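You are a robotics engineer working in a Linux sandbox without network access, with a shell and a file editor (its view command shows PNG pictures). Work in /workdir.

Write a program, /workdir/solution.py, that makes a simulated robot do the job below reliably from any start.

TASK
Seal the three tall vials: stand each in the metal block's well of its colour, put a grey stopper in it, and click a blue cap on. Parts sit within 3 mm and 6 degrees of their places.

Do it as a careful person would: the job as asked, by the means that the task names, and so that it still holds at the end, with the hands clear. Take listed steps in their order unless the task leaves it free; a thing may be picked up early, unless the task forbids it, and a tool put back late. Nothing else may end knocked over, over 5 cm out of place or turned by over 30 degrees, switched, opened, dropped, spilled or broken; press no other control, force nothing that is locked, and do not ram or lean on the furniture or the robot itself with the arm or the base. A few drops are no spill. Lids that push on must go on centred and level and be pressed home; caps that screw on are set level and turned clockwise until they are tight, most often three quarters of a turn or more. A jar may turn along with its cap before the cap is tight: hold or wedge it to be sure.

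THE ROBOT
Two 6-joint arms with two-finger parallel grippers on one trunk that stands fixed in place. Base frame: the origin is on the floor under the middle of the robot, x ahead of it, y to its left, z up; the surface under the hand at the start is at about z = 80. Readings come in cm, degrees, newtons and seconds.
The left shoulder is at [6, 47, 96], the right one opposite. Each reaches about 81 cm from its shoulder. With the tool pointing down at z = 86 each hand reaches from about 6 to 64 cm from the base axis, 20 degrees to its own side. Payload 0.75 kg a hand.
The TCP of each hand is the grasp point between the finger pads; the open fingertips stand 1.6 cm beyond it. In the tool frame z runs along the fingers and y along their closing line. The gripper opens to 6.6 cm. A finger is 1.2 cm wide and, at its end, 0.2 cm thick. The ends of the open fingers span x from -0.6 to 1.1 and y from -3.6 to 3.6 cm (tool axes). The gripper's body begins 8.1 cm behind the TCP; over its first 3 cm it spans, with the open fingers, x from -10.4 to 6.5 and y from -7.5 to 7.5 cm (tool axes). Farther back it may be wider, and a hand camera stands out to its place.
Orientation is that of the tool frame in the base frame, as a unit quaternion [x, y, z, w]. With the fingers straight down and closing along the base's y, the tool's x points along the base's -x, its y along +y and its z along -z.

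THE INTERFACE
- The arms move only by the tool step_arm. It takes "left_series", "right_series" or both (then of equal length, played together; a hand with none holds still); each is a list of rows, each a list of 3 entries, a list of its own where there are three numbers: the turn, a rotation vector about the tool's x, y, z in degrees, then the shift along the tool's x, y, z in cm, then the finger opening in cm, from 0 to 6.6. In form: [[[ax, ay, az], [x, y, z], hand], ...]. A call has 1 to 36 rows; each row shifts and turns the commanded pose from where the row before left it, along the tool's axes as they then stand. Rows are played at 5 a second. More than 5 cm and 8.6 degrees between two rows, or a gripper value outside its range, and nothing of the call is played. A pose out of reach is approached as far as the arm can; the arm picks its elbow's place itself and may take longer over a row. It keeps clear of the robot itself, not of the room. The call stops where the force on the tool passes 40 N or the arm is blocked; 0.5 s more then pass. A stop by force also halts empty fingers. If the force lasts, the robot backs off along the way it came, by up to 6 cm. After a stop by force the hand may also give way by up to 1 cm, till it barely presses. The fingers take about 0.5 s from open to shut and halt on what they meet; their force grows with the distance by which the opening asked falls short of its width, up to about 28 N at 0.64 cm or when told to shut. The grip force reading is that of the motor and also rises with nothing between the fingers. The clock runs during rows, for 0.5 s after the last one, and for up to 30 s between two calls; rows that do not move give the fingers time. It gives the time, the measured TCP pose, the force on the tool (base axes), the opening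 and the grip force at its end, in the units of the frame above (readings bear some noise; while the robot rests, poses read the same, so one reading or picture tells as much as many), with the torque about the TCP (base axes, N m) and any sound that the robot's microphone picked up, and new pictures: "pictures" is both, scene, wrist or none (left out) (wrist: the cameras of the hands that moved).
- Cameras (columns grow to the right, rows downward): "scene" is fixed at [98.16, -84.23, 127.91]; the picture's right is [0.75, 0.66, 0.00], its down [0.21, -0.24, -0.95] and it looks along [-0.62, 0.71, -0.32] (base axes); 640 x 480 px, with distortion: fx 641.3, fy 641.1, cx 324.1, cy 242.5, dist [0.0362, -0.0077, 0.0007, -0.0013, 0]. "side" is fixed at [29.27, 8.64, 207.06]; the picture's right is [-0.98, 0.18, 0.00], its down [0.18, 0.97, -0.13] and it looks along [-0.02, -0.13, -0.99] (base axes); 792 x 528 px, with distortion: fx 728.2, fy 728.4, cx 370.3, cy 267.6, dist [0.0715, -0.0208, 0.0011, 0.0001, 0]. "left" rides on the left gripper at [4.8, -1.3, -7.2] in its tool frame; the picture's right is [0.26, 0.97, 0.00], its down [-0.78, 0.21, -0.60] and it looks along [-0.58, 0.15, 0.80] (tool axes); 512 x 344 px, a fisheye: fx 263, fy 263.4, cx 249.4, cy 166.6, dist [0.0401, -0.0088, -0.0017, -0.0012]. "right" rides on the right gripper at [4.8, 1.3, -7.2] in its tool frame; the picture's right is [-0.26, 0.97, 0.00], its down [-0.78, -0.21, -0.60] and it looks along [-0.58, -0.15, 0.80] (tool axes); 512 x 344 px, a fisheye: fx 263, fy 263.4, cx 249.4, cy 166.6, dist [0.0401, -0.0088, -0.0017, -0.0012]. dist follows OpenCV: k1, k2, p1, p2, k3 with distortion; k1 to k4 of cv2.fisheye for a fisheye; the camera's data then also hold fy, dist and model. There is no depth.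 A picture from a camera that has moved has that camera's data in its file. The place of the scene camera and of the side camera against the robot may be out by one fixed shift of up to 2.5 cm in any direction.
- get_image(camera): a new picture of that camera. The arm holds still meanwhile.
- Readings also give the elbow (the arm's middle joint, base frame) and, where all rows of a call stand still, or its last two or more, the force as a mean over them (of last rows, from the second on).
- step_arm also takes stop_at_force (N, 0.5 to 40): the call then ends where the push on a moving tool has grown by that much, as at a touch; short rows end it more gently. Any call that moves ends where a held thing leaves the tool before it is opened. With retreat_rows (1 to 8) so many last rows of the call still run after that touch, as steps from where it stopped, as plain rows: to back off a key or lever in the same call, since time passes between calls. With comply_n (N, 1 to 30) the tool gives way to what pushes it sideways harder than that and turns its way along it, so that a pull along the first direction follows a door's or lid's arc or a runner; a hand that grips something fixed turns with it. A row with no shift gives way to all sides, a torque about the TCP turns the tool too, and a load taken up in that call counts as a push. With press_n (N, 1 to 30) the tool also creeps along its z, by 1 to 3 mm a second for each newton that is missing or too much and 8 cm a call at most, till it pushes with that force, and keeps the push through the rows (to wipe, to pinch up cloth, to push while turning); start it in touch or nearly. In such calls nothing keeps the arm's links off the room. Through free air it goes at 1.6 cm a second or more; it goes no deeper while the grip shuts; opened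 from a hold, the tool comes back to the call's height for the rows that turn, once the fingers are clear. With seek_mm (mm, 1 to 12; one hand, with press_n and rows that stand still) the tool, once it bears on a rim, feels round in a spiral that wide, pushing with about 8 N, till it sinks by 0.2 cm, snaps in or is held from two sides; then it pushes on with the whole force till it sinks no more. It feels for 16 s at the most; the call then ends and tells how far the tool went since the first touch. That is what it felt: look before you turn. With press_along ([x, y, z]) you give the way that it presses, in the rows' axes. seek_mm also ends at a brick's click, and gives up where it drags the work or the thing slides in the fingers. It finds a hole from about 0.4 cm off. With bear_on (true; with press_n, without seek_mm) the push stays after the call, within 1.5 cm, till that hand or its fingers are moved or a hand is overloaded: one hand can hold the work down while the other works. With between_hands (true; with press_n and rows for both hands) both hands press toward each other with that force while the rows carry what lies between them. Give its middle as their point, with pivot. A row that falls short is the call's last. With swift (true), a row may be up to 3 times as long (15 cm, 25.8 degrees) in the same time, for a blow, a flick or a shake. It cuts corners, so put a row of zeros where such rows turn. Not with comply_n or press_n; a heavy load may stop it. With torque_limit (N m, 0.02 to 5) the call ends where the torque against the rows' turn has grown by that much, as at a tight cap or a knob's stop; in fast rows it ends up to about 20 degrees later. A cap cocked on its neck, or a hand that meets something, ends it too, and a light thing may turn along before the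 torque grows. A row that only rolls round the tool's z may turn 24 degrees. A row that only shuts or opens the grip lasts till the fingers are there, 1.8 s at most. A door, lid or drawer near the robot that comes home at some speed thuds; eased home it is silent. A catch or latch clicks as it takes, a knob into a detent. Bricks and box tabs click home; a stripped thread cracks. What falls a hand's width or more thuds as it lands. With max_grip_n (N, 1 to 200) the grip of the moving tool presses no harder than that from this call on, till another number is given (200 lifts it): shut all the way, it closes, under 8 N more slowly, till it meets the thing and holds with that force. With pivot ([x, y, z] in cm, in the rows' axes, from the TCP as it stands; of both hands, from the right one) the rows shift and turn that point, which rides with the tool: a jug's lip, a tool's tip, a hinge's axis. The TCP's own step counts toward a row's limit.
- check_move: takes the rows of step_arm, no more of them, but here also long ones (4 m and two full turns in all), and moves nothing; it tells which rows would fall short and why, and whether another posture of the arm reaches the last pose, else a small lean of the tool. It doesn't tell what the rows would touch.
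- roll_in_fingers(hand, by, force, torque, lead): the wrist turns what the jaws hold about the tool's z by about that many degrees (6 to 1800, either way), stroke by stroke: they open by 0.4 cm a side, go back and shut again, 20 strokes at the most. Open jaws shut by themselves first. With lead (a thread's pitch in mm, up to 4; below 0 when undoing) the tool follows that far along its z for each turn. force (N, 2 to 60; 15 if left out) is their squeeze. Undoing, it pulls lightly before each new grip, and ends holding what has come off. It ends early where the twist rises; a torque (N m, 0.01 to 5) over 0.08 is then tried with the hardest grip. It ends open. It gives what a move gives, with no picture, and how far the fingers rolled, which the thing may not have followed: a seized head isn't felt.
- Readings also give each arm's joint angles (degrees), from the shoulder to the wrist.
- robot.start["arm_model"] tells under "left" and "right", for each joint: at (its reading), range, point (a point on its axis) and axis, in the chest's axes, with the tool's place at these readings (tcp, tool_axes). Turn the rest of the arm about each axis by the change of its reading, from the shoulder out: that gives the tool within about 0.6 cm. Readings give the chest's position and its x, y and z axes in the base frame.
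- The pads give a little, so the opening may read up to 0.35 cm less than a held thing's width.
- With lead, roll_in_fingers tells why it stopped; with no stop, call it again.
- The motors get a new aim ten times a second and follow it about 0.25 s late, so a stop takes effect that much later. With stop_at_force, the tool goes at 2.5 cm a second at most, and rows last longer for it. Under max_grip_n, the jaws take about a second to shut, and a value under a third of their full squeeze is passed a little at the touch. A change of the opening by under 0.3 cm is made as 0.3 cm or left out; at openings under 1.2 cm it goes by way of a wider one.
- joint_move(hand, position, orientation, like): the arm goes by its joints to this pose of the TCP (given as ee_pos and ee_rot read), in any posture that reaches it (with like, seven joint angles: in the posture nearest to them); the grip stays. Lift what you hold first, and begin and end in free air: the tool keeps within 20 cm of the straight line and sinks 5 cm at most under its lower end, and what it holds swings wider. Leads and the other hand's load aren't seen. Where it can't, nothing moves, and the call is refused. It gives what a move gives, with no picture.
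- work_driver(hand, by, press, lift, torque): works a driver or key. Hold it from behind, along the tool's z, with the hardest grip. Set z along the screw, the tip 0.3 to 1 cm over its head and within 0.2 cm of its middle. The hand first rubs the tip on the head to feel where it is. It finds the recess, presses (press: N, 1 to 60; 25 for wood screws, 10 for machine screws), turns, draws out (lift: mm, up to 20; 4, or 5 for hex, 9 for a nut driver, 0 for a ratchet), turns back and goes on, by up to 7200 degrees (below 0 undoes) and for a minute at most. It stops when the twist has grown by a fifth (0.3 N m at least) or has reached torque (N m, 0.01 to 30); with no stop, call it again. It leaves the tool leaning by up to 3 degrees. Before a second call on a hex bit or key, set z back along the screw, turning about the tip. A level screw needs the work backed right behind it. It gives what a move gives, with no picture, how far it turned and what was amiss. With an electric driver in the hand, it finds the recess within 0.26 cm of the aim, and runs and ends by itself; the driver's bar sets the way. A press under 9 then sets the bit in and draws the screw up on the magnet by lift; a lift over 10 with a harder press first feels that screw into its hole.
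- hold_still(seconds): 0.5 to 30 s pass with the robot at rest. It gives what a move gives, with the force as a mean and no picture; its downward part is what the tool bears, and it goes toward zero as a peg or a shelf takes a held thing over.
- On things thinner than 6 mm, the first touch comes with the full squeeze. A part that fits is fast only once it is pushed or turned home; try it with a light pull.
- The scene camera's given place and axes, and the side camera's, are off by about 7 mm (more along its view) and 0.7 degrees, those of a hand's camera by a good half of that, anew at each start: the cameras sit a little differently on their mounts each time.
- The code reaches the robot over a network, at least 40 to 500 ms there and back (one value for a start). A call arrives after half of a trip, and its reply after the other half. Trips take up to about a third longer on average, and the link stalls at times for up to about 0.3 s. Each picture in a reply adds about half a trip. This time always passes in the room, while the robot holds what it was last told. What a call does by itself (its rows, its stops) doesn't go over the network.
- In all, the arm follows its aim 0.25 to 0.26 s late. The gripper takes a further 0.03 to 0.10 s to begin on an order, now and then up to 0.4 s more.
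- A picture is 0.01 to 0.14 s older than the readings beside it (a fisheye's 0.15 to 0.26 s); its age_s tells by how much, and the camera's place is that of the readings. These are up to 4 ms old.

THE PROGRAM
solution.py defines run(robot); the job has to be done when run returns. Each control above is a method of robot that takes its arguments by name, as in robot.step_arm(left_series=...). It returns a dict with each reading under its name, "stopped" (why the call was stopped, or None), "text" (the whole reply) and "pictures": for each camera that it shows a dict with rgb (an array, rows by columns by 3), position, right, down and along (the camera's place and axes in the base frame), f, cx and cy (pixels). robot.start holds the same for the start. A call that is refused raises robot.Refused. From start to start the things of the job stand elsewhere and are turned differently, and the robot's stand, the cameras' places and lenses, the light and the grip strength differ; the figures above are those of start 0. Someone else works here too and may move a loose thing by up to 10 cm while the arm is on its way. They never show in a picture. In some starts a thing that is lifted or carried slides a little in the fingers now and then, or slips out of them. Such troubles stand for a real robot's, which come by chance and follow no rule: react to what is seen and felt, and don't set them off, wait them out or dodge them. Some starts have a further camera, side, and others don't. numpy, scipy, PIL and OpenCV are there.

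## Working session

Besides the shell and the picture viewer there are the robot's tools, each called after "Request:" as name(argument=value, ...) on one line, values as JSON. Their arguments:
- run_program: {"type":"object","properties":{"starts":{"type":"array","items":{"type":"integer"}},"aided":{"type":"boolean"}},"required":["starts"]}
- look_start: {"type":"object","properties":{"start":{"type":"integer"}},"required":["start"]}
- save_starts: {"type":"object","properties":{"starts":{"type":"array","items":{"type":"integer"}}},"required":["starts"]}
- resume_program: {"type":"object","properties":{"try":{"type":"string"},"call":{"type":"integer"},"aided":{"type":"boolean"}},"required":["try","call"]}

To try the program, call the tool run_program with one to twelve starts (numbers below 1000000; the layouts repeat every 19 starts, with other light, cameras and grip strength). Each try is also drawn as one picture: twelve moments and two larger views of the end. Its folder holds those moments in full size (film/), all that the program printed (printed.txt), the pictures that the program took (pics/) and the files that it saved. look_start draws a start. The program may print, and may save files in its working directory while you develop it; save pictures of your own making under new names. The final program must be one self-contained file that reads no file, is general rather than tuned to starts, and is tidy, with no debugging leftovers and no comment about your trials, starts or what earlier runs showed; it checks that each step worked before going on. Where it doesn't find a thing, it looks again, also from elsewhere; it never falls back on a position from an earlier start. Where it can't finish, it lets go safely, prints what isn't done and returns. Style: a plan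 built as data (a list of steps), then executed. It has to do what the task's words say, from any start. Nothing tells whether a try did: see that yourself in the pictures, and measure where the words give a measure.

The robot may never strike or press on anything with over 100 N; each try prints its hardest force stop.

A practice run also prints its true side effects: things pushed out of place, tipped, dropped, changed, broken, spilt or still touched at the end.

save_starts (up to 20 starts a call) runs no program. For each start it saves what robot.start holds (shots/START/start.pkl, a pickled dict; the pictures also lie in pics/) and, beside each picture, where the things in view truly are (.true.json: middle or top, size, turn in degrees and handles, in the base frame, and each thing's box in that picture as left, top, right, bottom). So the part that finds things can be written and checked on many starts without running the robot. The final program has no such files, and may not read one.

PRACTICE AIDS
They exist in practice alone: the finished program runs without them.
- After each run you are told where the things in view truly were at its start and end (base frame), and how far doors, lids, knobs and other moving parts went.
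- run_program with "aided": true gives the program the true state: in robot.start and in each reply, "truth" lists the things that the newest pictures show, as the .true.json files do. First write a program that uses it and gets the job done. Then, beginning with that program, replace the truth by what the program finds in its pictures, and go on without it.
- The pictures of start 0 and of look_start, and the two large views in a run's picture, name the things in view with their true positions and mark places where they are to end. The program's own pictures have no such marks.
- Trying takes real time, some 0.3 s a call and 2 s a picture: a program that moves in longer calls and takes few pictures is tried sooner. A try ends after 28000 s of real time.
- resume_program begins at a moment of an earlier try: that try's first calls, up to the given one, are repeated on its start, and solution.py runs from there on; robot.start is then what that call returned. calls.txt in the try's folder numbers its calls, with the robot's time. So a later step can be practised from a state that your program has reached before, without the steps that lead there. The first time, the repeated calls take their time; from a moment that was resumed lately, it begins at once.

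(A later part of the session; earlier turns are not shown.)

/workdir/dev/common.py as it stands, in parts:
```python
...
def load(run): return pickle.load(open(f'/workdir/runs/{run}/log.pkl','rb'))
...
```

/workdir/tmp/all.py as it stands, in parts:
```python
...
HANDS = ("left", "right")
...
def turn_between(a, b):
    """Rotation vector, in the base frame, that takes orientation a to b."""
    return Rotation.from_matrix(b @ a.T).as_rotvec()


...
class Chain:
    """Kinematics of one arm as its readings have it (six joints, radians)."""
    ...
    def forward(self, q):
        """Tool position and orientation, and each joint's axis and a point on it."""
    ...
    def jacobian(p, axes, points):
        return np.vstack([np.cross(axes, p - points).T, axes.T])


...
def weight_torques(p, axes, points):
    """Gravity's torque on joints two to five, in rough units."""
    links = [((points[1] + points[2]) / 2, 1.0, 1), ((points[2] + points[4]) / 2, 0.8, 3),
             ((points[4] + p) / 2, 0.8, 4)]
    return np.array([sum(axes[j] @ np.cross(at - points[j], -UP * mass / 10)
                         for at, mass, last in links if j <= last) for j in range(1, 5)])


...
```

```bash
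cd /workdir; cat src/b_vision.py
```

```text
# ---------------------------------------------------------------- pictures

@dataclass(frozen=True)
class Shape:
    """A round thing.  Each section is (radius, height, radius, height) about the point
    that stands for the thing, which is `height` over the bench when it stands there."""
    sections: tuple
    height: float
    foot: float = 0.0       # how far the thing reaches below that point
    top: float = 0.0        # and above it


SHAPES = {
    "ring": Shape(((2.0, 0.0, 2.0, 0.0),), 2.8),
    "vial": Shape(((1.15, -0.8, 1.15, 0.8),), 4.7, 4.7, 2.8),       # its coloured band
    "stopper": Shape(((0.95, -0.2, 0.95, 0.2), (0.5, -1.2, 0.5, -0.6)), 1.2, 1.2, 0.2),
    "cap": Shape(((1.25, -0.7, 1.25, 0.7),), 0.7, 0.7, 0.7),
    "small hole": Shape(((0.6, 0.0, 0.6, 0.0),), 0.8),
    "large hole": Shape(((1.2, 0.0, 1.2, 0.0),), 1.6),
}
KINDS_OF = {"red": ("ring", "vial"), "green": ("ring", "vial"), "yellow": ("ring", "vial"),
            "blue": ("cap",), "grey": ("stopper",), "dark": ("small hole", "large hole")}
TINTS = {"red": (1, -0.7, -0.3), "green": (-0.8, 1, -0.2), "yellow": (0.4, 0.6, -1),
         "blue": (-0.2, -0.8, 1), "grey": (-0.33, -0.34, -0.33), "dark": (-0.33, -0.34, -0.33)}
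HUES = {"red": (340, 374), "yellow": (38, 64), "green": (105, 172), "blue": (211, 248)}


@dataclass
class Fit:
    """A shape fitted in one picture."""
    kind: str
    colour: str
    centre: np.ndarray
    axis: np.ndarray
    support: float          # share of the whole outline that lies on an edge
    agreement: float        # the same share of the part that is in view
    scatter: float          # px
    size: float             # px
    information: np.ndarray


class Picture:
    """A hand camera's picture; R (columns right, down, along) and c place the camera."""

    def __init__(self, data):
        self.rgb = np.ascontiguousarray(data["rgb"]).astype(np.float32)
        self.focal = np.array([data["f"], data.get("fy", data["f"])])
        self.middle = np.array([data["cx"], data["cy"]])
        self.dist = np.array(data.get("dist", [0.0] * 4))[:4]
        axes = np.column_stack([data["right"], data["down"], data["along"]])
        self.R = Rotation.from_matrix(axes).as_matrix()
        self.c = np.array(data["position"], float)
        self.hidden = np.zeros(self.rgb.shape[:2], np.uint8)
        self.masks = self._colour_masks()

    def _bend(self, theta):
        return 1 + sum(k * theta ** (2 * i + 2) for i, k in enumerate(self.dist))

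    def project(self, points):
        v = (points - self.c) @ self.R
        r = np.hypot(v[..., 0], v[..., 1]) + 1e-9
        theta = np.minimum(np.arctan2(r, v[..., 2]), 1.5)
        return self.middle + self.focal * v[..., :2] * (theta * self._bend(theta) / r)[..., None]

    def rays(self, pixels):
        m = (np.asarray(pixels, float) - self.middle) / self.focal
        r = theta = np.linalg.norm(m, axis=-1, keepdims=True) + 1e-9
        for _ in range(6):
            theta = r / self._bend(theta)
        return np.concatenate([m / r * np.sin(theta), np.cos(theta)], -1) @ self.R.T

    def on_plane(self, pixels, z):
        ray = self.rays(pixels)
        return self.c + ray * ((z - self.c[2]) / np.minimum(ray[..., 2:], -1e-3))

    def in_view(self, pixels, margin=2):
        rows, columns = self.hidden.shape
        u, v = np.round(pixels[..., 0]).astype(int), np.round(pixels[..., 1]).astype(int)
        inside = (u >= margin) & (u < columns - margin) & (v >= margin) & (v < rows - margin)
        return inside & (self.hidden[np.clip(v, 0, rows - 1), np.clip(u, 0, columns - 1)] == 0)

    @staticmethod
    def sample(image, pixels):
        return cv2.remap(image, pixels.astype(np.float32), None, cv2.INTER_LINEAR,
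                         borderMode=cv2.BORDER_REPLICATE)

    def _colour_masks(self):
        smooth = cv2.GaussianBlur(self.rgb, (0, 0), 0.8)
        grey = smooth.mean(2)
        bright = smooth[(grey > np.percentile(grey, 55)) & (smooth.max(2) < 250)]
        if len(bright) > 500:
            white = np.median(bright, 0)
            gain = np.clip(white.mean() / white, 0.8, 1.25).astype(np.float32)
            self.rgb, smooth = self.rgb * gain, smooth * gain
        hue, saturation, value = cv2.split(cv2.cvtColor(smooth, cv2.COLOR_RGB2HSV))
        chroma = saturation * value
        masks = {name: ((hue - low) % 360 < high - low) & (saturation > 0.3) & (chroma > 22)
                 for name, (low, high) in HUES.items()}
        around = cv2.morphologyEx(grey, cv2.MORPH_CLOSE, np.ones((75, 75), np.uint8))
        self.shade = grey / np.maximum(around, 1)
        self.plain = (saturation < 0.25) | (chroma < 18)
        self.vivid = saturation > 0.62
        return masks

    def blobs(self, colour):
        """Middle and area of each patch of this colour."""
        if colour in self.masks:
            layers = [self.masks[colour], self.masks[colour] & self.vivid]
        else:
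            limits = (0.4, 0.55) if colour == "dark" else (0.45, 0.55, 0.65, 0.75)
            layers = [self.plain & (self.shade < limit) for limit in limits]
        for layer in layers:
            mask = (layer & (self.hidden == 0)).astype(np.uint8)
            for contour in cv2.findContours(mask, cv2.RETR_LIST, cv2.CHAIN_APPROX_SIMPLE)[0]:
                m = cv2.moments(cv2.convexHull(contour))
                if m["m00"] > 14 and cv2.contourArea(contour, True) < 0:
                    yield np.array([m["m10"], m["m01"]]) / m["m00"], m["m00"]

    def outline(self, kind, centre, axis):
        """Points on the shape's outline (about its centre) and their outward normals."""
        phi = np.linspace(0, 2 * np.pi, 48, endpoint=False)
        circle = np.column_stack([np.cos(phi), np.sin(phi), 0 * phi]) @ frame_along(axis).T
        loops = []
        for r0, z0, r1, z1 in SHAPES[kind].sections:
            points = circle * r0 + axis * z0
            if z1 != z0:
                points = np.vstack([points, circle * r1 + axis * z1])
            hull = cv2.convexHull(self.project(centre + points).astype(np.float32),
                                  returnPoints=False)[:, 0]
            if kind == "vial":      # glass: only the band's near half counts
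                facing = np.flatnonzero(circle @ (self.c - centre) > r0)
                if len(facing) > 4:
                    side = circle[facing] @ np.cross(axis, self.c - centre)
                    facing = facing[np.argsort(side)]
                    hull = np.r_[facing, facing[::-1] + len(phi)]
            loops.append(points[hull])
        pixels = [self.project(centre + loop).astype(np.float32) for loop in loops]
        points, normals = [], []
        for i, (loop, uv) in enumerate(zip(loops, pixels)):
            run = np.r_[0, np.cumsum(np.linalg.norm(np.roll(uv, -1, 0) - uv, axis=1))]
            at = np.linspace(0, run[-1], int(np.clip(run[-1] / 2, 16, 90)), endpoint=False)
            along = np.column_stack([np.interp(at, run, np.r_[x, x[0]]) for x in loop.T])
            here = self.project(centre + along)
            tangent = unit(np.roll(here, -1, 0) - np.roll(here, 1, 0) + 1e-9)
            normal = tangent[:, ::-1] * [1, -1] * np.sign(cv2.contourArea(uv, True))
            keep = np.ones(len(at), bool)
            for other in pixels[:i] + pixels[i + 1:]:
                keep &= [cv2.pointPolygonTest(other, tuple(p), True) < -2 for p in here]
            points.append(along[keep])
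            normals.append(normal[keep])
        return np.vstack(points), np.vstack(normals)

    def edges(self, colour, pixels, normals, reach):
        """How far along each normal the colour ends, and whether an edge is there."""
        steps = np.arange(-reach - 2.5, reach + 2.51, 0.5)
        line = pixels[:, None] + normals[:, None] * steps[:, None]
        beside = normals[:, None, ::-1] * [0.8, -0.8]
        profile = sum(self.sample(self.rgb, line + s * beside) for s in (-1, 0, 1)) / 3
        tint = profile @ np.array(TINTS[colour])
        kernel = np.array([[1, 2, 2, 0, -2, -2, -1]]) / 5
        drop = cv2.filter2D(tint, -1, kernel)
        if colour == "grey":        # a finger behind it is darker, the bench is lighter
            drop = np.abs(drop)
        peak = (drop >= np.roll(drop, 1, 1)) & (drop >= np.roll(drop, -1, 1))
        score = drop * peak * np.exp(-0.5 * (steps / (0.8 * reach)) ** 2) * (abs(steps) <= reach)
        rows, best = np.arange(len(pixels)), np.clip(score.argmax(1), 4, len(steps) - 5)
        before, at, after = (drop[rows, best + i] for i in (-1, 0, 1))
        bend = np.minimum(before - 2 * at + after, -1e-6)
        offset = steps[best] + 0.25 * np.clip((before - after) / bend, -1, 1)
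        found = score[rows, best] > 7
        inner = line[rows, best - 3]
        if colour in self.masks:
            mask = cv2.dilate(self.masks[colour].astype(np.uint8), np.ones((3, 3), np.uint8))
            found &= self.sample(mask, inner[None])[0] > 0
        else:
            found &= self.sample(self.plain.astype(np.uint8), inner[None])[0] > 0
        return offset, found

    def fit(self, kind, colour, centre, axis=UP, reach=6.0, sway=0.0):
        """Move the shape till its outline lies on edges; sway (radians) frees its axis."""
        centre, first_axis = np.array(centre, float), axis
        ray, distance = unit(centre - self.c), np.linalg.norm(centre - self.c)
        first = centre.copy()
        prior = np.zeros((5, 5))
        prior[:3, :3] = np.eye(3) * 1e-2 + np.outer(ray, ray) / (0.06 * distance) ** 2
        prior[3:, 3:] = np.eye(2) / max(sway, 1e-4) ** 2
        for reach in (reach, reach, max(2.0, reach / 2), 2.0, 2.0):
            points, normals = self.outline(kind, centre, axis)
            pixels = self.project(centre + points)
            visible = self.in_view(pixels)
            if visible.sum() < 8:
                return None
            offset, found = self.edges(colour, pixels, normals, reach)
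            found &= visible
            if found.sum() < 8:
                return None
            across = frame_along(axis)[:, :2].T
            moves = list(np.eye(3)) + [np.outer(points @ axis, a) - np.outer(points @ a, axis)
                                       for a in across]
            J = np.column_stack([((self.project(centre + points + 1e-3 * m) - pixels)
                                  * normals).sum(1) * 1e3 for m in moves])
            drift = np.r_[centre - first, across @ (axis - first_axis)]
            step = np.zeros(5)
            for scale in (reach, reach / 2, reach / 4, reach / 4):
                weight = found / (1 + ((offset - J @ step) / scale) ** 2) ** 2
                information = J.T @ (J * weight[:, None])
                step = np.linalg.solve(information + prior, J.T @ (weight * offset) - prior @ drift)
            centre, axis = centre + step[:3], unit(axis + step[3:] @ across)
            if not 0.5 < np.linalg.norm(centre - self.c) / distance < 2:
                return None
        error = np.abs(offset - J @ step)
        good = found & (error < 0.9)
        if good.sum() < 8:
            return None
        return Fit(kind, colour, centre, axis, good.mean(), good.sum() / visible.sum(),
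                   np.sqrt(np.mean(error[good] ** 2)), np.ptp(pixels, axis=0).max(), information)

    def fit_blob(self, kind, colour, middle, area, z, axis=UP):
        """Fit the shape to a patch, if the patch has about the size it would have at height z."""
        aim = np.array(middle)
        for _ in range(2):
            centre = self.on_plane(aim, z)
            if not 4 < np.linalg.norm(centre - self.c) < 60:
                return None
            pixels = self.project(centre + self.outline(kind, centre, axis)[0])
            m = cv2.moments(cv2.convexHull(pixels.astype(np.float32)))
            if not 0.4 * m["m00"] < area < 2.0 * m["m00"]:
                return None
            aim += middle - np.array([m["m10"], m["m01"]]) / m["m00"]
        reach = np.clip(0.2 * np.sqrt(area), 2.5, 9)
        return self.fit(kind, colour, self.on_plane(aim, z), axis, reach)

    def standing_things(self):
        """Every known thing that the picture shows standing on the bench."""
        fits = []
        for colour, kinds in KINDS_OF.items():
            seen = []
            for middle, area in self.blobs(colour):
                if any(np.linalg.norm(middle - m) < 1.5 and 0.8 < area / a < 1.25 for m, a in seen):
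                    continue
                seen.append((middle, area))
                for kind in kinds:
                    z = BENCH + SHAPES[kind].height
                    fit = self.fit_blob(kind, colour, middle, area, z)
                    if fit and fit.support > 0.6 and fit.agreement > 0.72 and fit.size > 9:
                        if 0.8 < (self.c[2] - fit.centre[2]) / (self.c[2] - z) < 1.25:
                            fits.append(fit)
        kept = []
        for fit in sorted(fits, key=lambda f: (f.colour not in HUES, f.colour == "dark"
                                               and f.agreement < 0.95, f.scatter - f.agreement)):
            if not any(self.covers(other, fit) for other in kept):
                kept.append(fit)
        return kept

    def covers(self, one, other):
        """Whether the other's middle lies on the body of the one."""
        shape = SHAPES[one.kind]
        ends = [0.0] if other.colour in HUES else np.linspace(-shape.foot, shape.top, 9)
        body = self.project(one.centre + np.outer(ends, one.axis))
        return np.linalg.norm(body - self.project(other.centre), axis=1).min() < 0.45 * one.size
```

```bash
cd /workdir; cat src/c_hand.py; cat dev/lib.py; cat dev/common.py; cat dev/t10.py dev/t11.py
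```

```text
# ---------------------------------------------------------------- hand and arm calibration

# One finger about its inner face, in the tool frame: corners of the tip, and the way the
# two long edges run that the hand's camera sees.
TIP_NEAR, TIP_FAR = np.array([0.87, 0.0, 1.56]), np.array([-0.10, 0.0, 1.56])
TIP_BACK = TIP_NEAR + [0.0, 0.25, 0.0]
FAR_EDGE, NEAR_EDGE = np.array([-0.362, 0.1, -1.0]), np.array([0.203, 0.424, -1.0])
KNUCKLE = np.array([[x, y, z] for x in (-1.0, 2.5) for y in (0.6, 3.8) for z in (-3.0, -6.0)])


def both_fingers(points, width):
    return [(points + [0, width / 2, 0]) * [1, side, 1] for side in (-1, 1)]


def finger_mask(picture, p, R, width, grow=3):
    """Where the fingers of the tool at (p, R) are in the picture."""
    steps = np.linspace(0, 7, 15)[:, None]
    blade = np.vstack([TIP_FAR + FAR_EDGE * steps, TIP_BACK + NEAR_EDGE * steps,
                       TIP_NEAR + [0.203, 0.1, -1] * steps])
    slices = [blade[[i, i + 1, i + 15, i + 16, i + 30, i + 31]] for i in range(14)]
    mask = np.zeros(picture.hidden.shape, np.uint8)
    for solid in slices + [KNUCKLE]:
        for points in both_fingers(solid, width):
            pixels = np.round(picture.project(p + points @ R.T)).astype(np.int32)
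            cv2.fillConvexPoly(mask, cv2.convexHull(pixels), 1)
    return cv2.dilate(mask, np.ones((grow, grow), np.uint8))


def fit_fingers(pictures, c, R):
    """The camera's true place (c, R) in the tool frame, from the fingers' edges in
    pictures given as (picture, opening)."""
    lines = [(TIP_NEAR, TIP_FAR - TIP_NEAR, np.linspace(0.2, 0.8, 8), 1),
             (TIP_FAR, FAR_EDGE, np.linspace(0.3, 4, 16), 1),
             (TIP_BACK, NEAR_EDGE, np.linspace(0.3, 3, 16), -1)]
    points = np.vstack([start + way * at[:, None] for start, way, at, _ in lines])
    ahead = np.vstack([start + way * (at[:, None] + 0.01 * sense)
                       for start, way, at, sense in lines])
    spread = np.r_[[0.35] * 3, np.radians([0.3] * 3)]

    def project(picture, x, where):
        picture.c, picture.R = c + x[:3], turn(x[3:]) @ R
        return picture.project(where)

    x = np.zeros(6)
    for reach in (24, 20, 12, 6, 3, 2, 2):
        rows = []
        for picture, width in pictures:
            kept = picture.c, picture.R
            for side, here, there in zip((-1, 1), both_fingers(points, width),
                                         both_fingers(ahead, width)):
                pixels = project(picture, x, here)
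                normals = unit(project(picture, x, there) - pixels)[:, ::-1] * [-side, side]
                offset, found = picture.edges("dark", pixels, normals, reach)
                J = [((project(picture, x + 1e-4 * e, here) - pixels) * normals).sum(1) * 1e4
                     for e in np.eye(6)]
                rows.append(np.column_stack(J + [offset])[found])
            picture.c, picture.R = kept
        J, offset = np.hsplit(np.vstack(rows), [6])
        offset, step = offset[:, 0], np.zeros(6)
        for scale in (reach, reach / 2, reach / 4, reach / 4):
            weight = 1 / len(pictures) / (1 + ((offset - J @ step) / scale) ** 2) ** 2
            step = np.linalg.solve(J.T @ (J * weight[:, None]) + np.diag(spread ** -2.0),
                                   J.T @ (weight * offset) - x / spread ** 2)
        x += step
    share = (np.abs(offset - J @ step) < 0.8).sum() / (2 * len(points) * len(pictures))
    return c + x[:3], turn(x[3:]) @ R, share


# What can be off in an arm: joint zeros (6), sag of four joints under the arm's weight,
# the camera's turn (3) and shift (3) on the tool, and the place of the arm's foot (3).
ARM_SPREAD = np.r_[np.radians([1.5, 1.0, 1.0, 3.0, 3.0, 3.0]), np.radians([0.1, 0.2, 0.5, 0.5]),
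                   np.radians([0.5] * 3), [0.8] * 3, [0.2] * 3]


def weight_torques(p, axes, points):
    """Gravity's torque on joints two to five, in rough units."""
    links = [((points[1] + points[2]) / 2, 1.0, 1), ((points[2] + points[4]) / 2, 0.8, 3),
             ((points[4] + p) / 2, 0.8, 4)]
    return np.array([sum(axes[j] @ np.cross(at - points[j], -UP * mass / 10)
                         for at, mass, last in links if j <= last) for j in range(1, 5)])


def true_cameras(error, c, R, axes, points, torques):
    """Where cameras truly are that read (c, R), for an arm with this error; all stacked."""
    c = c + R @ error[13:16]
    R = R @ turn(error[10:13])
    off = np.tile(error[:6], (len(c), 1))
    off[:, 1:5] += torques * error[6:10]
    for j in reversed(range(6)):
        Q = turn(axes[:, j] * off[:, j:j + 1])
        c = points[:, j] + np.einsum("nij,nj->ni", Q, c - points[:, j])
        R = Q @ R
    return c + error[16:19], R
import numpy as np, pickle, time
from scipy.spatial.transform import Rotation as Rot
np.set_printoptions(suppress=True,precision=2,linewidth=200)
SH={'left':np.array([6,47,96.]),'right':np.array([6,-47,96.])}
def pose(r,h):
    return np.array(r[h+'_ee_pos']), Rot.from_quat(r[h+'_ee_rot'])
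def ori(az,tilt):
    return Rot.from_euler('z',az,degrees=True)*Rot.from_euler('y',-tilt,degrees=True)*Rot.from_quat([0,1,0,0])
def radial(h,p):
    d=np.array(p)-SH[h]; return np.degrees(np.arctan2(d[1],d[0]))
def reach(h,p,R):
    return np.linalg.norm(np.array(p)-20*R.apply([0,0,1])-SH[h])
class Bot:
    def __init__(s,robot):
        s.robot=robot; s.r=robot.start; s.LOG=[dict(h=None,r=robot.start,tag='start')]
        s.cmd={h:pose(s.r,h) for h in SH}; s.w={h:s.r[h+'_width'] for h in SH}
    def note(s,h,r,tag):
        s.r=r; p,R=s.cmd[h]; pm,Rm=pose(r,h)
        lines=[l for l in r['text'].split('\n') if not l.split(':')[0] in r]
        print(file=open("log.txt","a"),*(len(s.LOG),tag,h[0],'cmd',p,'err',pm-p,(Rm*R.inv()).as_rotvec(degrees=True),'F',r[h+'_contact_force'],'w',r[h+'_width'],r[h+'_grip_force'],'t',r['clock'],r['stopped'] or '',lines or ''))
        s.LOG.append(dict(h=h,cmd=(p,R.as_quat()),r=r,tag=tag)); return r
    def go(s,h,p=None,R=None,w=None,pic='none',still=0,tag='',step=2.5,**kw):
        p0,R0=s.cmd[h]; p=p0 if p is None else np.array(p,float); R=R0 if R is None else R
        if w is not None: s.w[h]=w
        w=s.w[h]
        rv=(R0.inv()*R).as_rotvec(degrees=True)
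        n=int(min(36-still,max(1,np.ceil(np.linalg.norm(p-p0)/step),np.ceil(np.linalg.norm(rv)/6))))
        rows=[]; Rk=R0
        for k in range(n):
            rows.append([(rv/n).tolist(),Rk.inv().apply((p-p0)/n).tolist(),w])
            Rk=Rk*Rot.from_rotvec(rv/n,degrees=True)
        rows+=[[[0,0,0],[0,0,0],w]]*still
        r=s.robot.step_arm(**{h+'_series':rows},pictures=pic,**kw)
        s.cmd[h]=(p,R)
        s.note(h,r,tag)
        if r['stopped'] or 'out of reach' in r['text'] or 'press_n' in kw: s.cmd[h]=pose(r,h)
        return r
    def rel(s,h,d,**kw):
        return s.go(h,s.cmd[h][0]+d,**kw)
    def hold(s,h,t):
        return s.note(h,s.robot.hold_still(seconds=t),'hold')
    def save(s):
        pickle.dump(s.LOG,open('log.pkl','wb'))
import sys, glob, pickle, os
def source(upto='z'):
    return ''.join(open(f).read() for f in sorted(glob.glob('/workdir/src/*.py')) if os.path.basename(f)[0]<=upto)
exec(compile(source(),'/workdir/tmp/all.py','exec')); open('/workdir/tmp/all.py','w').write(source())
np.set_printoptions(suppress=True,precision=2,linewidth=200)
def load(run): return pickle.load(open(f'/workdir/runs/{run}/log.pkl','rb'))
def draw(pic,fits,k=3,crop=None):
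    im=cv2.resize(np.clip(pic.rgb,0,255).astype(np.uint8)[:,:,::-1],None,fx=k,fy=k,interpolation=cv2.INTER_CUBIC).copy()
    for f in fits:
        p,n=pic.outline(f.kind,f.centre,f.axis); uv=(pic.project(f.centre+p)+.5)*k-.5
        for u in uv: cv2.circle(im,(int(round(u[0])),int(round(u[1]))),1,(255,0,255),-1)
        u=uv.min(0); cv2.putText(im,f'{f.kind[:2]}{f.support:.2f}/{f.agreement:.2f}',(int(u[0]),int(u[1])-3),0,.4,(0,90,255),1)
    return im
def sheet(ims,cols,name='/workdir/tmp/a.png'):
    H=max(i.shape[0] for i in ims);W=max(i.shape[1] for i in ims)
    ims=[cv2.copyMakeBorder(i,0,H-i.shape[0],0,W-i.shape[1],0) for i in ims]
    ims+=[ims[0]*0]*(-len(ims)%cols)
    cv2.imwrite(name,np.vstack([np.hstack(ims[i:i+cols]) for i in range(0,len(ims),cols)]))
from common import *
import time
def prep(run,tags=('view',)):
    L=load(run); st=L[0]['r']; out=[]
    for h in HANDS:
        ch=Chain(st['arm_model'][h],np.array(st['chest position'])); V=[]
        for l in L:
            if l['tag'] in tags and l['h']==h:
                r=l['r'];pic=Picture(r['pictures'][h]);q=np.radians(r[h+'_joint angles'])[Chain.USED];p,R,ax,pt=ch.forward(q)
                V.append(dict(h=h,pic=pic,w=r[h+'_width'],p=np.array(r[h+'_ee_pos']),Rt=Rotation.from_quat(r[h+'_ee_rot']).as_matrix(),c=pic.c,R=pic.R,ax=ax,pt=pt,g=weight_torques(p,ax,pt),r=r))
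        if not V: continue
        c0=np.mean([(v['c']-v['p'])@v['Rt'] for v in V],0);R0=Rotation.from_matrix([v['Rt'].T@v['R'] for v in V]).mean().as_matrix()
        c,R,sh=fit_fingers([(v['pic'],v['w']) for v in V[:6]],c0,R0); c2,R2,sh2=fit_fingers([(v['pic'],v['w']) for v in V[6:7]],c0,R0);print(run,h,'fingers',c-c0,sh,c2-c,sh2)
        for v in V:
            Rt=v['R']@R.T; v['pic'].hidden=finger_mask(v['pic'],v['c']-Rt@c,Rt,v['w'])
        out+=V
    return L,out
if __name__=='__main__':
    L,V=prep('003_start6'); ims=[]
    for i in (1,4,6,29,34,40):
        pic=V[i]['pic'];t=time.time();F=pic.standing_things();print(time.time()-t); pic.rgb[pic.hidden>0]+=[0,0,50]; ims.append(draw(pic,F,1.25))
    sheet(ims,3)
from t10 import *
from scipy.optimize import least_squares
def truth_marks(T):
    L=[]
    for t in T:
        if 'yaw' not in t: continue
        c=np.array(t['centre']);u=level(t['yaw']);n=t['name']
        if n=='sealing block': L+=[('ring',k,c+u*s) for s,k in zip((-5.6,0,5.6),COLOURS)]
        if n=='snap cap': L.append(('cap','blue',c))
        if n=='rubber stopper': L.append(('stopper','grey',c))
        if 'headspace' in n: L.append(('vial',dict(wood='red',cork='green',resin='yellow')[n.split()[0]],c))
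        if 'holder' in n: L+=[('large hole' if 'vial' in n else 'small hole','dark',c+u*s) for s in(-5.6,0,5.6)]
    return [(k,c,np.r_[p[:2],80+SHAPES[k].height]) for k,c,p in L]
KI=list(SHAPES)
def ba(V,M,freez=False,spread=ARM_SPREAD):
    S={h:[np.array([v[k] for v in V if v['h']==h]) for k in('c','R','ax','pt','g')] for h in HANDS}
    X0=np.array([m[2] for m in M]);kz=np.array([KI.index(m[0]) for m in M]);n=len(spread)
    def unpack(x):
        cs=[true_cameras(x[i*n:i*n+n],*S[h]) for i,h in enumerate(HANDS)]
        return np.vstack([a[0] for a in cs]),np.vstack([a[1] for a in cs]),X0+np.c_[x[2*n+6:].reshape(-1,2),x[2*n:2*n+6][kz]]
    x=np.zeros(2*n+6+2*len(M))
    for gate in(.12,.05,.025,.02):
        c,R,X=unpack(x);O=[]
        for i,v in enumerate(V):
            for f in v['F']:
                r=unit((f.centre-v['c'])@v['R']);d=[np.linalg.norm(unit((X[k]-c[i])@R[i])-r) if m[:2]==(f.kind,f.colour) else 9 for k,m in enumerate(M)]
                if min(d)<gate: O.append((i,np.argmin(d),r,f))
        I=np.array([o[0] for o in O]);K=np.array([o[1] for o in O]);r=np.array([o[2] for o in O])
        def res(x):
            c,R,X=unpack(x);return (unit(np.einsum('ni,nij->nj',X[K]-c[I],R[I]))-r)*263
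        def fn(x):
            e=res(x);m=np.linalg.norm(e,axis=1,keepdims=True)+1e-9;sc=max(.5,gate*40-.5)
            return np.r_[(e/m*sc*np.sqrt(np.log1p((m/sc)**2))).ravel()/.3,x[:2*n]/np.tile(spread,2),x[2*n:2*n+6]/(np.array([.001,.3,.3,.3,.3,.3]) if freez else .001),x[2*n+6:]/2]
        x=least_squares(fn,x,max_nfev=15,x_scale='jac').x
    c,R,X=unpack(x);e=np.linalg.norm(res(x),axis=1)
    rg=np.array([np.linalg.norm(o[3].centre-V[o[0]]['c'])/np.linalg.norm(X[o[1]]-c[o[0]]) for o in O])
    for j,k in enumerate(KI):
        s=kz[K]==j;print('  ',k,s.sum(),'of',sum(f.kind==k for v in V for f in v['F']),'res',np.percentile(e[s],[50,90]),'dz %.2f'%x[2*n+j],'range',np.percentile(rg[s],[10,50,90]).round(3).tolist())
    for i in range(2): print('  ',np.degrees(x[i*n:i*n+13]),x[i*n+13:i*n+n])
    return c,R,X,O
if __name__=='__main__':
  out=[]
  for run in('003_start6','003_start0','003_start14'):
    L,V=prep(run)
    for v in V: v['F']=v['pic'].standing_things()
    M=truth_marks(L[0]['r']['truth']); c,R,X,O=ba(V,M,True)
    print((X-[m[2] for m in M])[:,:2].T)
    for i,k,r,f in O:
        out.append((run,i,f.kind,f.colour,X[k],c[i],R[i],V[i]['h']))
  pickle.dump(out,open('../tmp/obs.pkl','wb'))
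```

View /workdir/start0/pics/000_scene.png

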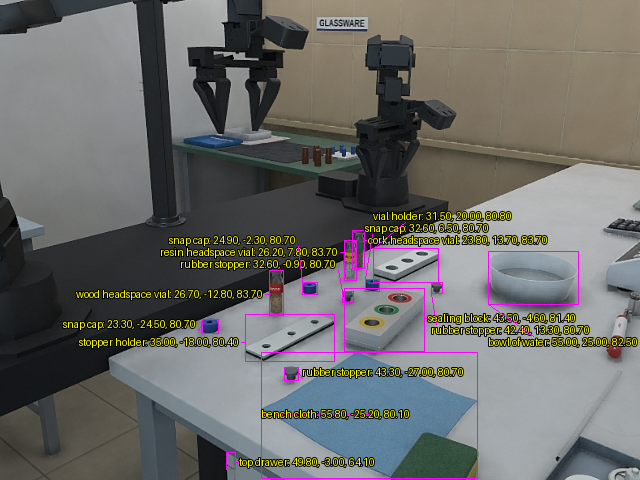

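```bash
cd /workdir; ls runs/005_start6/ runs/005_start6/pics | head -50; cat shots/0/pics/000_scene.true.json | head -c 3500; ls shots/0/pics; cat solution.py
```

```text
runs/005_start6/:
calls.txt
film
film.png
log.pkl
log.txt
pics
printed.txt
solution.py

runs/005_start6/pics:
000_left.json
000_left.png
000_right.json
000_right.png
000_scene.json
000_scene.png
000_side.json
000_side.png
005_right.json
005_right.png
007_right.json
007_right.png
008_right.json
008_right.png
009_right.json
009_right.png
013_right.json
013_right.png
014_right.json
014_right.png
016_right.json
016_right.png
017_right.json
017_right.png
022_left.json
022_left.png
023_left.json
023_left.png
025_left.json
025_left.png
026_left.json
026_left.png
030_left.json
030_left.png
031_left.json
031_left.png
033_left.json
033_left.png
034_left.json
{"time_s": 0.0, "things": [{"name": "sealing block", "centre": [43.5, -4.6, 81.4], "size": [18.0, 6.0, 2.8], "yaw": -79.0, "tilt": 0, "foot_top_z": [80.0, 82.8], "box": [344, 288, 424, 351]}, {"name": "wood headspace vial", "centre": [26.7, -12.8, 83.7], "size": [2.3, 2.3, 7.5], "yaw": 30.0, "tilt": 0, "foot_top_z": [80.0, 87.5], "box": [269, 270, 283, 315]}, {"name": "rubber stopper", "centre": [43.3, -27.0, 80.7], "size": [1.9, 1.9, 1.4], "yaw": 95.0, "tilt": 0, "foot_top_z": [80.0, 81.4], "box": [284, 367, 298, 380]}, {"name": "cork headspace vial", "centre": [23.8, 13.7, 83.7], "size": [2.3, 2.3, 7.5], "yaw": 160.0, "tilt": 0, "foot_top_z": [80.0, 87.5], "box": [352, 230, 364, 268]}, {"name": "rubber stopper", "centre": [32.6, -0.9, 80.7], "size": [1.9, 1.9, 1.4], "yaw": 77.0, "tilt": 0, "foot_top_z": [80.0, 81.4], "box": [342, 291, 353, 302]}, {"name": "resin headspace vial", "centre": [26.2, 7.8, 83.7], "size": [2.3, 2.3, 7.5], "yaw": 40.0, "tilt": 0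, "foot_top_z": [80.0, 87.5], "box": [344, 240, 356, 280]}, {"name": "rubber stopper", "centre": [42.4, 13.3, 80.7], "size": [1.9, 1.9, 1.4], "yaw": 31.0, "tilt": 0, "foot_top_z": [80.0, 81.4], "box": [431, 282, 442, 293]}, {"name": "snap cap", "centre": [32.6, 6.5, 80.7], "size": [2.6, 2.6, 1.4], "yaw": 54.0, "tilt": 0, "foot_top_z": [80.0, 81.4], "box": [365, 279, 379, 291]}, {"name": "snap cap", "centre": [23.3, -24.5, 80.7], "size": [2.6, 2.6, 1.4], "yaw": -64.0, "tilt": 0, "foot_top_z": [80.0, 81.4], "box": [202, 319, 218, 333]}, {"name": "snap cap", "centre": [24.9, -2.3, 80.7], "size": [2.6, 2.6, 1.4], "yaw": 113.0, "tilt": 0, "foot_top_z": [80.0, 81.4], "box": [302, 282, 317, 294]}, {"name": "vial holder", "centre": [31.5, 20.0, 80.8], "size": [16.0, 5.0, 1.6], "yaw": -90.0, "tilt": 0, "foot_top_z": [80.0, 81.6], "box": [373, 248, 438, 282]}, {"name": "stopper holder", "centre": [35.0, -18.0, 80.4], "size": [16.0, 4.0, 0.8], "yaw": -90.0, "tilt": 0, "foot_top_z": [80.0, 80.8], "box": [245, 314, 334, 361]}, {"name": "bowl of water", "centre": [55.0, 25.0, 82.5], "size": [15.6, 15.2, 5.1], "yaw": -90.0, "tilt": 0, "foot_top_z": [80.0, 85.1], "box": [488, 251, 578, 304]}, {"name": "top drawer", "centre": [49.8, -3.0, 64.1], "handles": [[26.2, -3.0, 65.3]], "moves": "slides", "axis": [-1.0, 0.0, 0.0], "now": 0.0, "shut_open": [0.0, 44.5], "box": [226, 452, 235, 469]}, {"name": "bench cloth", "centre": [55.8, -25.2, 80.1], "corners": [[65.4, -34.9, 80.1], [65.3, -15.1, 80.1], [45.5, -15.2, 80.1], [45.6, -34.9, 80.1]], "top_z": 80.2, "own_corners": [[45.5, -15.2, 80.1], [45.6, -34.9, 80.1], [65.4, -34.9, 80.1], [65.3, -15.1, 80.1]], "lies_open": 1.0, "box": [261, 352, 477, 478]}]}000_left.json
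000_left.png
000_left.true.json
000_right.json
000_right.png
000_right.true.json
000_scene.json
000_scene.png
000_scene.true.json
000_side.json
000_side.png
000_side.true.json
import sys; sys.path.insert(0,'/workdir/dev')
from lib import *
def run(robot):
    b=Bot(robot)
    park={'left':[18,50,104],'right':[18,-50,104]}
    for h in SH: b.go(h,park[h],ori(radial(h,park[h]),0))
    T=robot.start['truth']
    def find(n,near): return min([np.array(t['centre']) for t in T if n in t['name']],key=lambda c:np.linalg.norm(c[:2]-near))
    for h,n,near,z in (('right','cap',[42,-6],83.5),('right','stopper',[28,-5],83.5),('left','wood',[22,28],89),('left','resin',[38,31],89),('left','block',[40,18],87)):
        c=find(n,near) if n!='stopper' else find('rubber',near); az=radial(h,c)
        if n=='block': az=-90
        u=np.array([np.cos(np.radians(az)),np.sin(np.radians(az)),0])
        b.go(h,[c[0],c[1],97],ori(az,0))
        for tilt,dz,back in ((0,1,0),(20,0.5,0),(35,0.5,0),(50,2,0) if z>88 else (35,2,2)):
            b.go(h,np.array([c[0],c[1],z+dz])-u*back,ori(az,tilt),pic='wrist',still=2,tag='view')
        b.go(h,[c[0],c[1],97],ori(az,0))
        if n=='stopper': b.go(h,park[h],ori(radial(h,park[h]),0))
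    for w in (6.6,5.5,4.5,3.5,2.5,1.5,0.5,0):
        b.go('left',[40,0,93],ori(-50,10),w=w,pic='wrist',still=3,tag='fing')
    b.save()
```

```bash
cd /workdir/dev; cat > t13.py <<'E'
from common import *
def ik(ch,p,R,q):
    q=q.copy()
    for _ in range(30):
        a,B,ax,pt=ch.forward(q); e=np.r_[p-a,turn_between(B,R)]
        if np.abs(e).max()<1e-6: break
        q+=np.linalg.lstsq(ch.jacobian(a,ax,pt),e,rcond=None)[0]
    return q
for run in('003_start6','003_start0','003_start14'):
  L=load(run); st=L[0]['r']
  for h in HANDS:
    ch=Chain(st['arm_model'][h],np.array(st['chest position']))
    qp=np.radians(st[h+'_joint angles'])[Chain.USED]; D=[];S=[];G=[]
    for l in L[1:]:
        if l['h']!=h: continue
        r=l['r'];q=np.radians(r[h+'_joint angles'])[Chain.USED]
        qc=ik(ch,l['cmd'][0],Rotation.from_quat(l['cmd'][1]).as_matrix(),q)
        p,R,ax,pt=ch.forward(q)
        if 'out of reach' not in r['text']: D.append(np.degrees(qc-q));S.append(np.degrees(q-qp));G.append(np.r_[0,weight_torques(p,ax,pt),0])
        qp=q
    D,S,G=map(np.array,(D,S,G)); print(run,h,len(D))
    for j in range(6):
        m=abs(S[:,j])>5; A=np.c_[np.ones(m.sum()),np.sign(S[m,j]),G[m,j]]; x=np.linalg.lstsq(A,D[m,j],rcond=None)[0]
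        print('  j',j,m.sum(),'off,band,grav',x,'res',np.std(A@x-D[m,j]).round(2),'max',abs(D[:,j]).max().round(2),'G',G[:,j].mean().round(2),G[:,j].std().round(2))
E
python3 t13.py; python3 - <<'E'
import pickle
L=pickle.load(open('/workdir/runs/005_start6/log.pkl','rb'))
print(L[5]['r']['text']); print(L[0]['r']['arm_model']['left']); print(L[0]['r'].keys())
E
```

```text
003_start6 left 46
  j 0 22 off,band,grav [0.16 0.2  0.  ] res 0.4 max 1.18 G 0.0 0.0
  j 1 24 off,band,grav [ 0.6   0.42 -0.15] res 0.28 max 1.22 G 3.88 1.75
  j 2 23 off,band,grav [-0.77  0.27  0.15] res 0.3 max 0.9 G 3.54 0.07
  j 3 12 off,band,grav [0.18 0.01 1.63] res 0.21 max 0.9 G -0.01 0.1
  j 4 21 off,band,grav [ 0.08  0.1  -0.26] res 0.27 max 0.87 G 0.08 0.1
  j 5 27 off,band,grav [0.11 0.24 0.  ] res 0.46 max 1.5 G 0.0 0.0
003_start6 right 46
  j 0 17 off,band,grav [ 0.14 -0.05  0.  ] res 0.68 max 2.39 G 0.0 0.0
  j 1 23 off,band,grav [ 1.18  0.64 -0.18] res 0.19 max 1.05 G 7.53 1.89
  j 2 24 off,band,grav [-1.93  0.16  0.5 ] res 0.57 max 1.28 G 3.71 0.11
  j 3 17 off,band,grav [0.21 0.12 0.27] res 0.39 max 1.48 G 0.01 0.09
  j 4 24 off,band,grav [-0.2   0.   -0.12] res 0.3 max 0.85 G 0.16 0.14
  j 5 24 off,band,grav [0.06 0.12 0.  ] res 0.69 max 2.18 G 0.0 0.0
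003_start0 left 46
  j 0 16 off,band,grav [ 0.43 -0.25  0.  ] res 0.69 max 2.39 G 0.0 0.0
  j 1 24 off,band,grav [ 0.82  0.69 -0.15] res 0.31 max 1.46 G 6.14 1.91
  j 2 28 off,band,grav [ 1.5   0.32 -0.44] res 0.65 max 1.2 G 3.63 0.08
  j 3 11 off,band,grav [-0.38  0.04  2.57] res 0.33 max 1.39 G -0.01 0.06
  j 4 25 off,band,grav [ 0.09  0.05 -0.49] res 0.42 max 0.92 G 0.15 0.16
  j 5 21 off,band,grav [0.37 0.29 0.  ] res 0.7 max 2.38 G 0.0 0.0
003_start0 right 46
  j 0 21 off,band,grav [0.21 0.15 0.  ] res 0.29 max 1.04 G 0.0 0.0
  j 1 23 off,band,grav [ 0.81  0.68 -0.19] res 0.19 max 1.0 G 4.36 2.26
  j 2 27 off,band,grav [ 0.13  0.31 -0.06] res 0.4 max 1.27 G 3.61 0.09
  j 3 18 off,band,grav [0.03 0.3  3.14] res 0.31 max 1.1 G -0.07 0.12
  j 4 24 off,band,grav [-0.16  0.03  0.26] res 0.24 max 0.65 G 0.16 0.11
  j 5 26 off,band,grav [0.04 0.22 0.  ] res 0.4 max 0.86 G 0.0 0.0
003_start14 left 46
  j 0 23 off,band,grav [ 0.23 -0.01  0.  ] res 0.51 max 1.96 G 0.0 0.0
  j 1 24 off,band,grav [ 0.48  0.54 -0.08] res 0.25 max 1.06 G 6.11 2.25
  j 2 26 off,band,grav [ 1.8   0.22 -0.59] res 0.52 max 1.54 G 3.65 0.08
  j 3 18 off,band,grav [-0.41 -0.03  3.05] res 0.28 max 1.4 G -0.01 0.07
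  j 4 28 off,band,grav [ 0.3   0.01 -0.63] res 0.36 max 1.08 G 0.17 0.16
  j 5 27 off,band,grav [0.34 0.21 0.  ] res 0.54 max 1.75 G 0.0 0.0
003_start14 right 46
  j 0 19 off,band,grav [-0.02  0.12  0.  ] res 0.46 max 1.4 G 0.0 0.0
  j 1 24 off,band,grav [ 0.99  0.69 -0.19] res 0.22 max 1.01 G 6.21 2.21
  j 2 27 off,band,grav [ 1.58  0.34 -0.49] res 0.53 max 1.68 G 3.63 0.09
  j 3 18 off,band,grav [0.21 0.06 1.27] res 0.4 max 1.05 G 0.03 0.08
  j 4 27 off,band,grav [0.02 0.03 0.09] res 0.41 max 0.8 G 0.12 0.13
  j 5 27 off,band,grav [-0.14  0.08  0.  ] res 0.47 max 1.2 G 0.0 0.0
clock: 16.4
left_ee_pos: [17.98, 49.76, 103.8]
left_ee_rot: [-0.122, 0.993, -0.004, 0.003]
left_contact_force: [2.9, -0.5, 1.4]
left_mean force: [1.91, -1.15, 1.46]
left_moment: [0.02, 0.01, 0.08]
left_width: 6.6
left_grip_force: 0.0
left_joint angles: [-13.9, -46.5, 0.0, 131.2, 0.5, 95.1, 0.1]
left_elbow: [-11.09, 42.69, 121.0]
right_ee_pos: [42.52, -6.69, 83.42]
right_ee_rot: [-0.398, 0.902, 0.069, 0.152]
right_contact_force: [7.6, 7.7, -2.8]
right_mean force: [8.0, 8.51, -3.83]
right_moment: [-0.12, 0.08, -0.05]
right_width: 6.6
right_grip_force: 0.0
right_joint angles: [47.8, 34.5, 0.0, 85.7, 0.2, 40.6, -0.1]
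right_elbow: [20.69, -30.8, 117.38]
right joints allow a turn about the tool's z of: [170.0, -170.0]
chest position: [-0.01, 0.02, 96.02]
chest axes: [[1.0, 0.0, 0.0], [0.0, 1.0, 0.0], [0.0, 0.0, 1.0]]
{'at': [38.82, 1.52, 0.0, 79.66, 0.14, 100.0, 38.74], 'range': [[-175.0, 175.0], [-104.0, 70.0], [0.0, 0.0], [2.0, 178.0], [-175.0, 175.0], [-105.0, 126.0], [-175.0, 175.0]], 'point': [[6.0, 47.0, -4.8], [6.0, 47.0, 0.0], [6.0, 47.0, 0.0], [11.26, 42.77, 29.83], [26.66, 30.38, 32.9], [34.36, 24.19, 34.43], [34.17, 24.3, 23.96]], 'axis': [[0.0, 0.0, -1.0], [0.6269, 0.7791, 0.0], [0.0, 0.0, 0.0], [0.6269, 0.7791, 0.0], [-0.7699, 0.6194, -0.1533], [0.6271, 0.7789, -0.0024], [0.0175, -0.0111, 0.9998]], 'slides': [False, False, False, False, False, False, False], 'tcp': [34.01, 24.41, 14.46], 'tool_axes': [[-0.9999, 0.0009, 0.0168], [0.0011, 0.9999, 0.011], [-0.0167, 0.0111, -0.9998]]}
dict_keys(['stopped', 'text', 'clock', 'left_ee_pos', 'left_ee_rot', 'left_contact_force', 'left_moment', 'left_width', 'left_grip_force', 'left_joint angles', 'left_elbow', 'right_ee_pos', 'right_ee_rot', 'right_contact_force', 'right_moment', 'right_width', 'right_grip_force', 'right_joint angles', 'right_elbow', 'chest position', 'chest axes', 'truth', 'pictures', 'arm_model'])
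```

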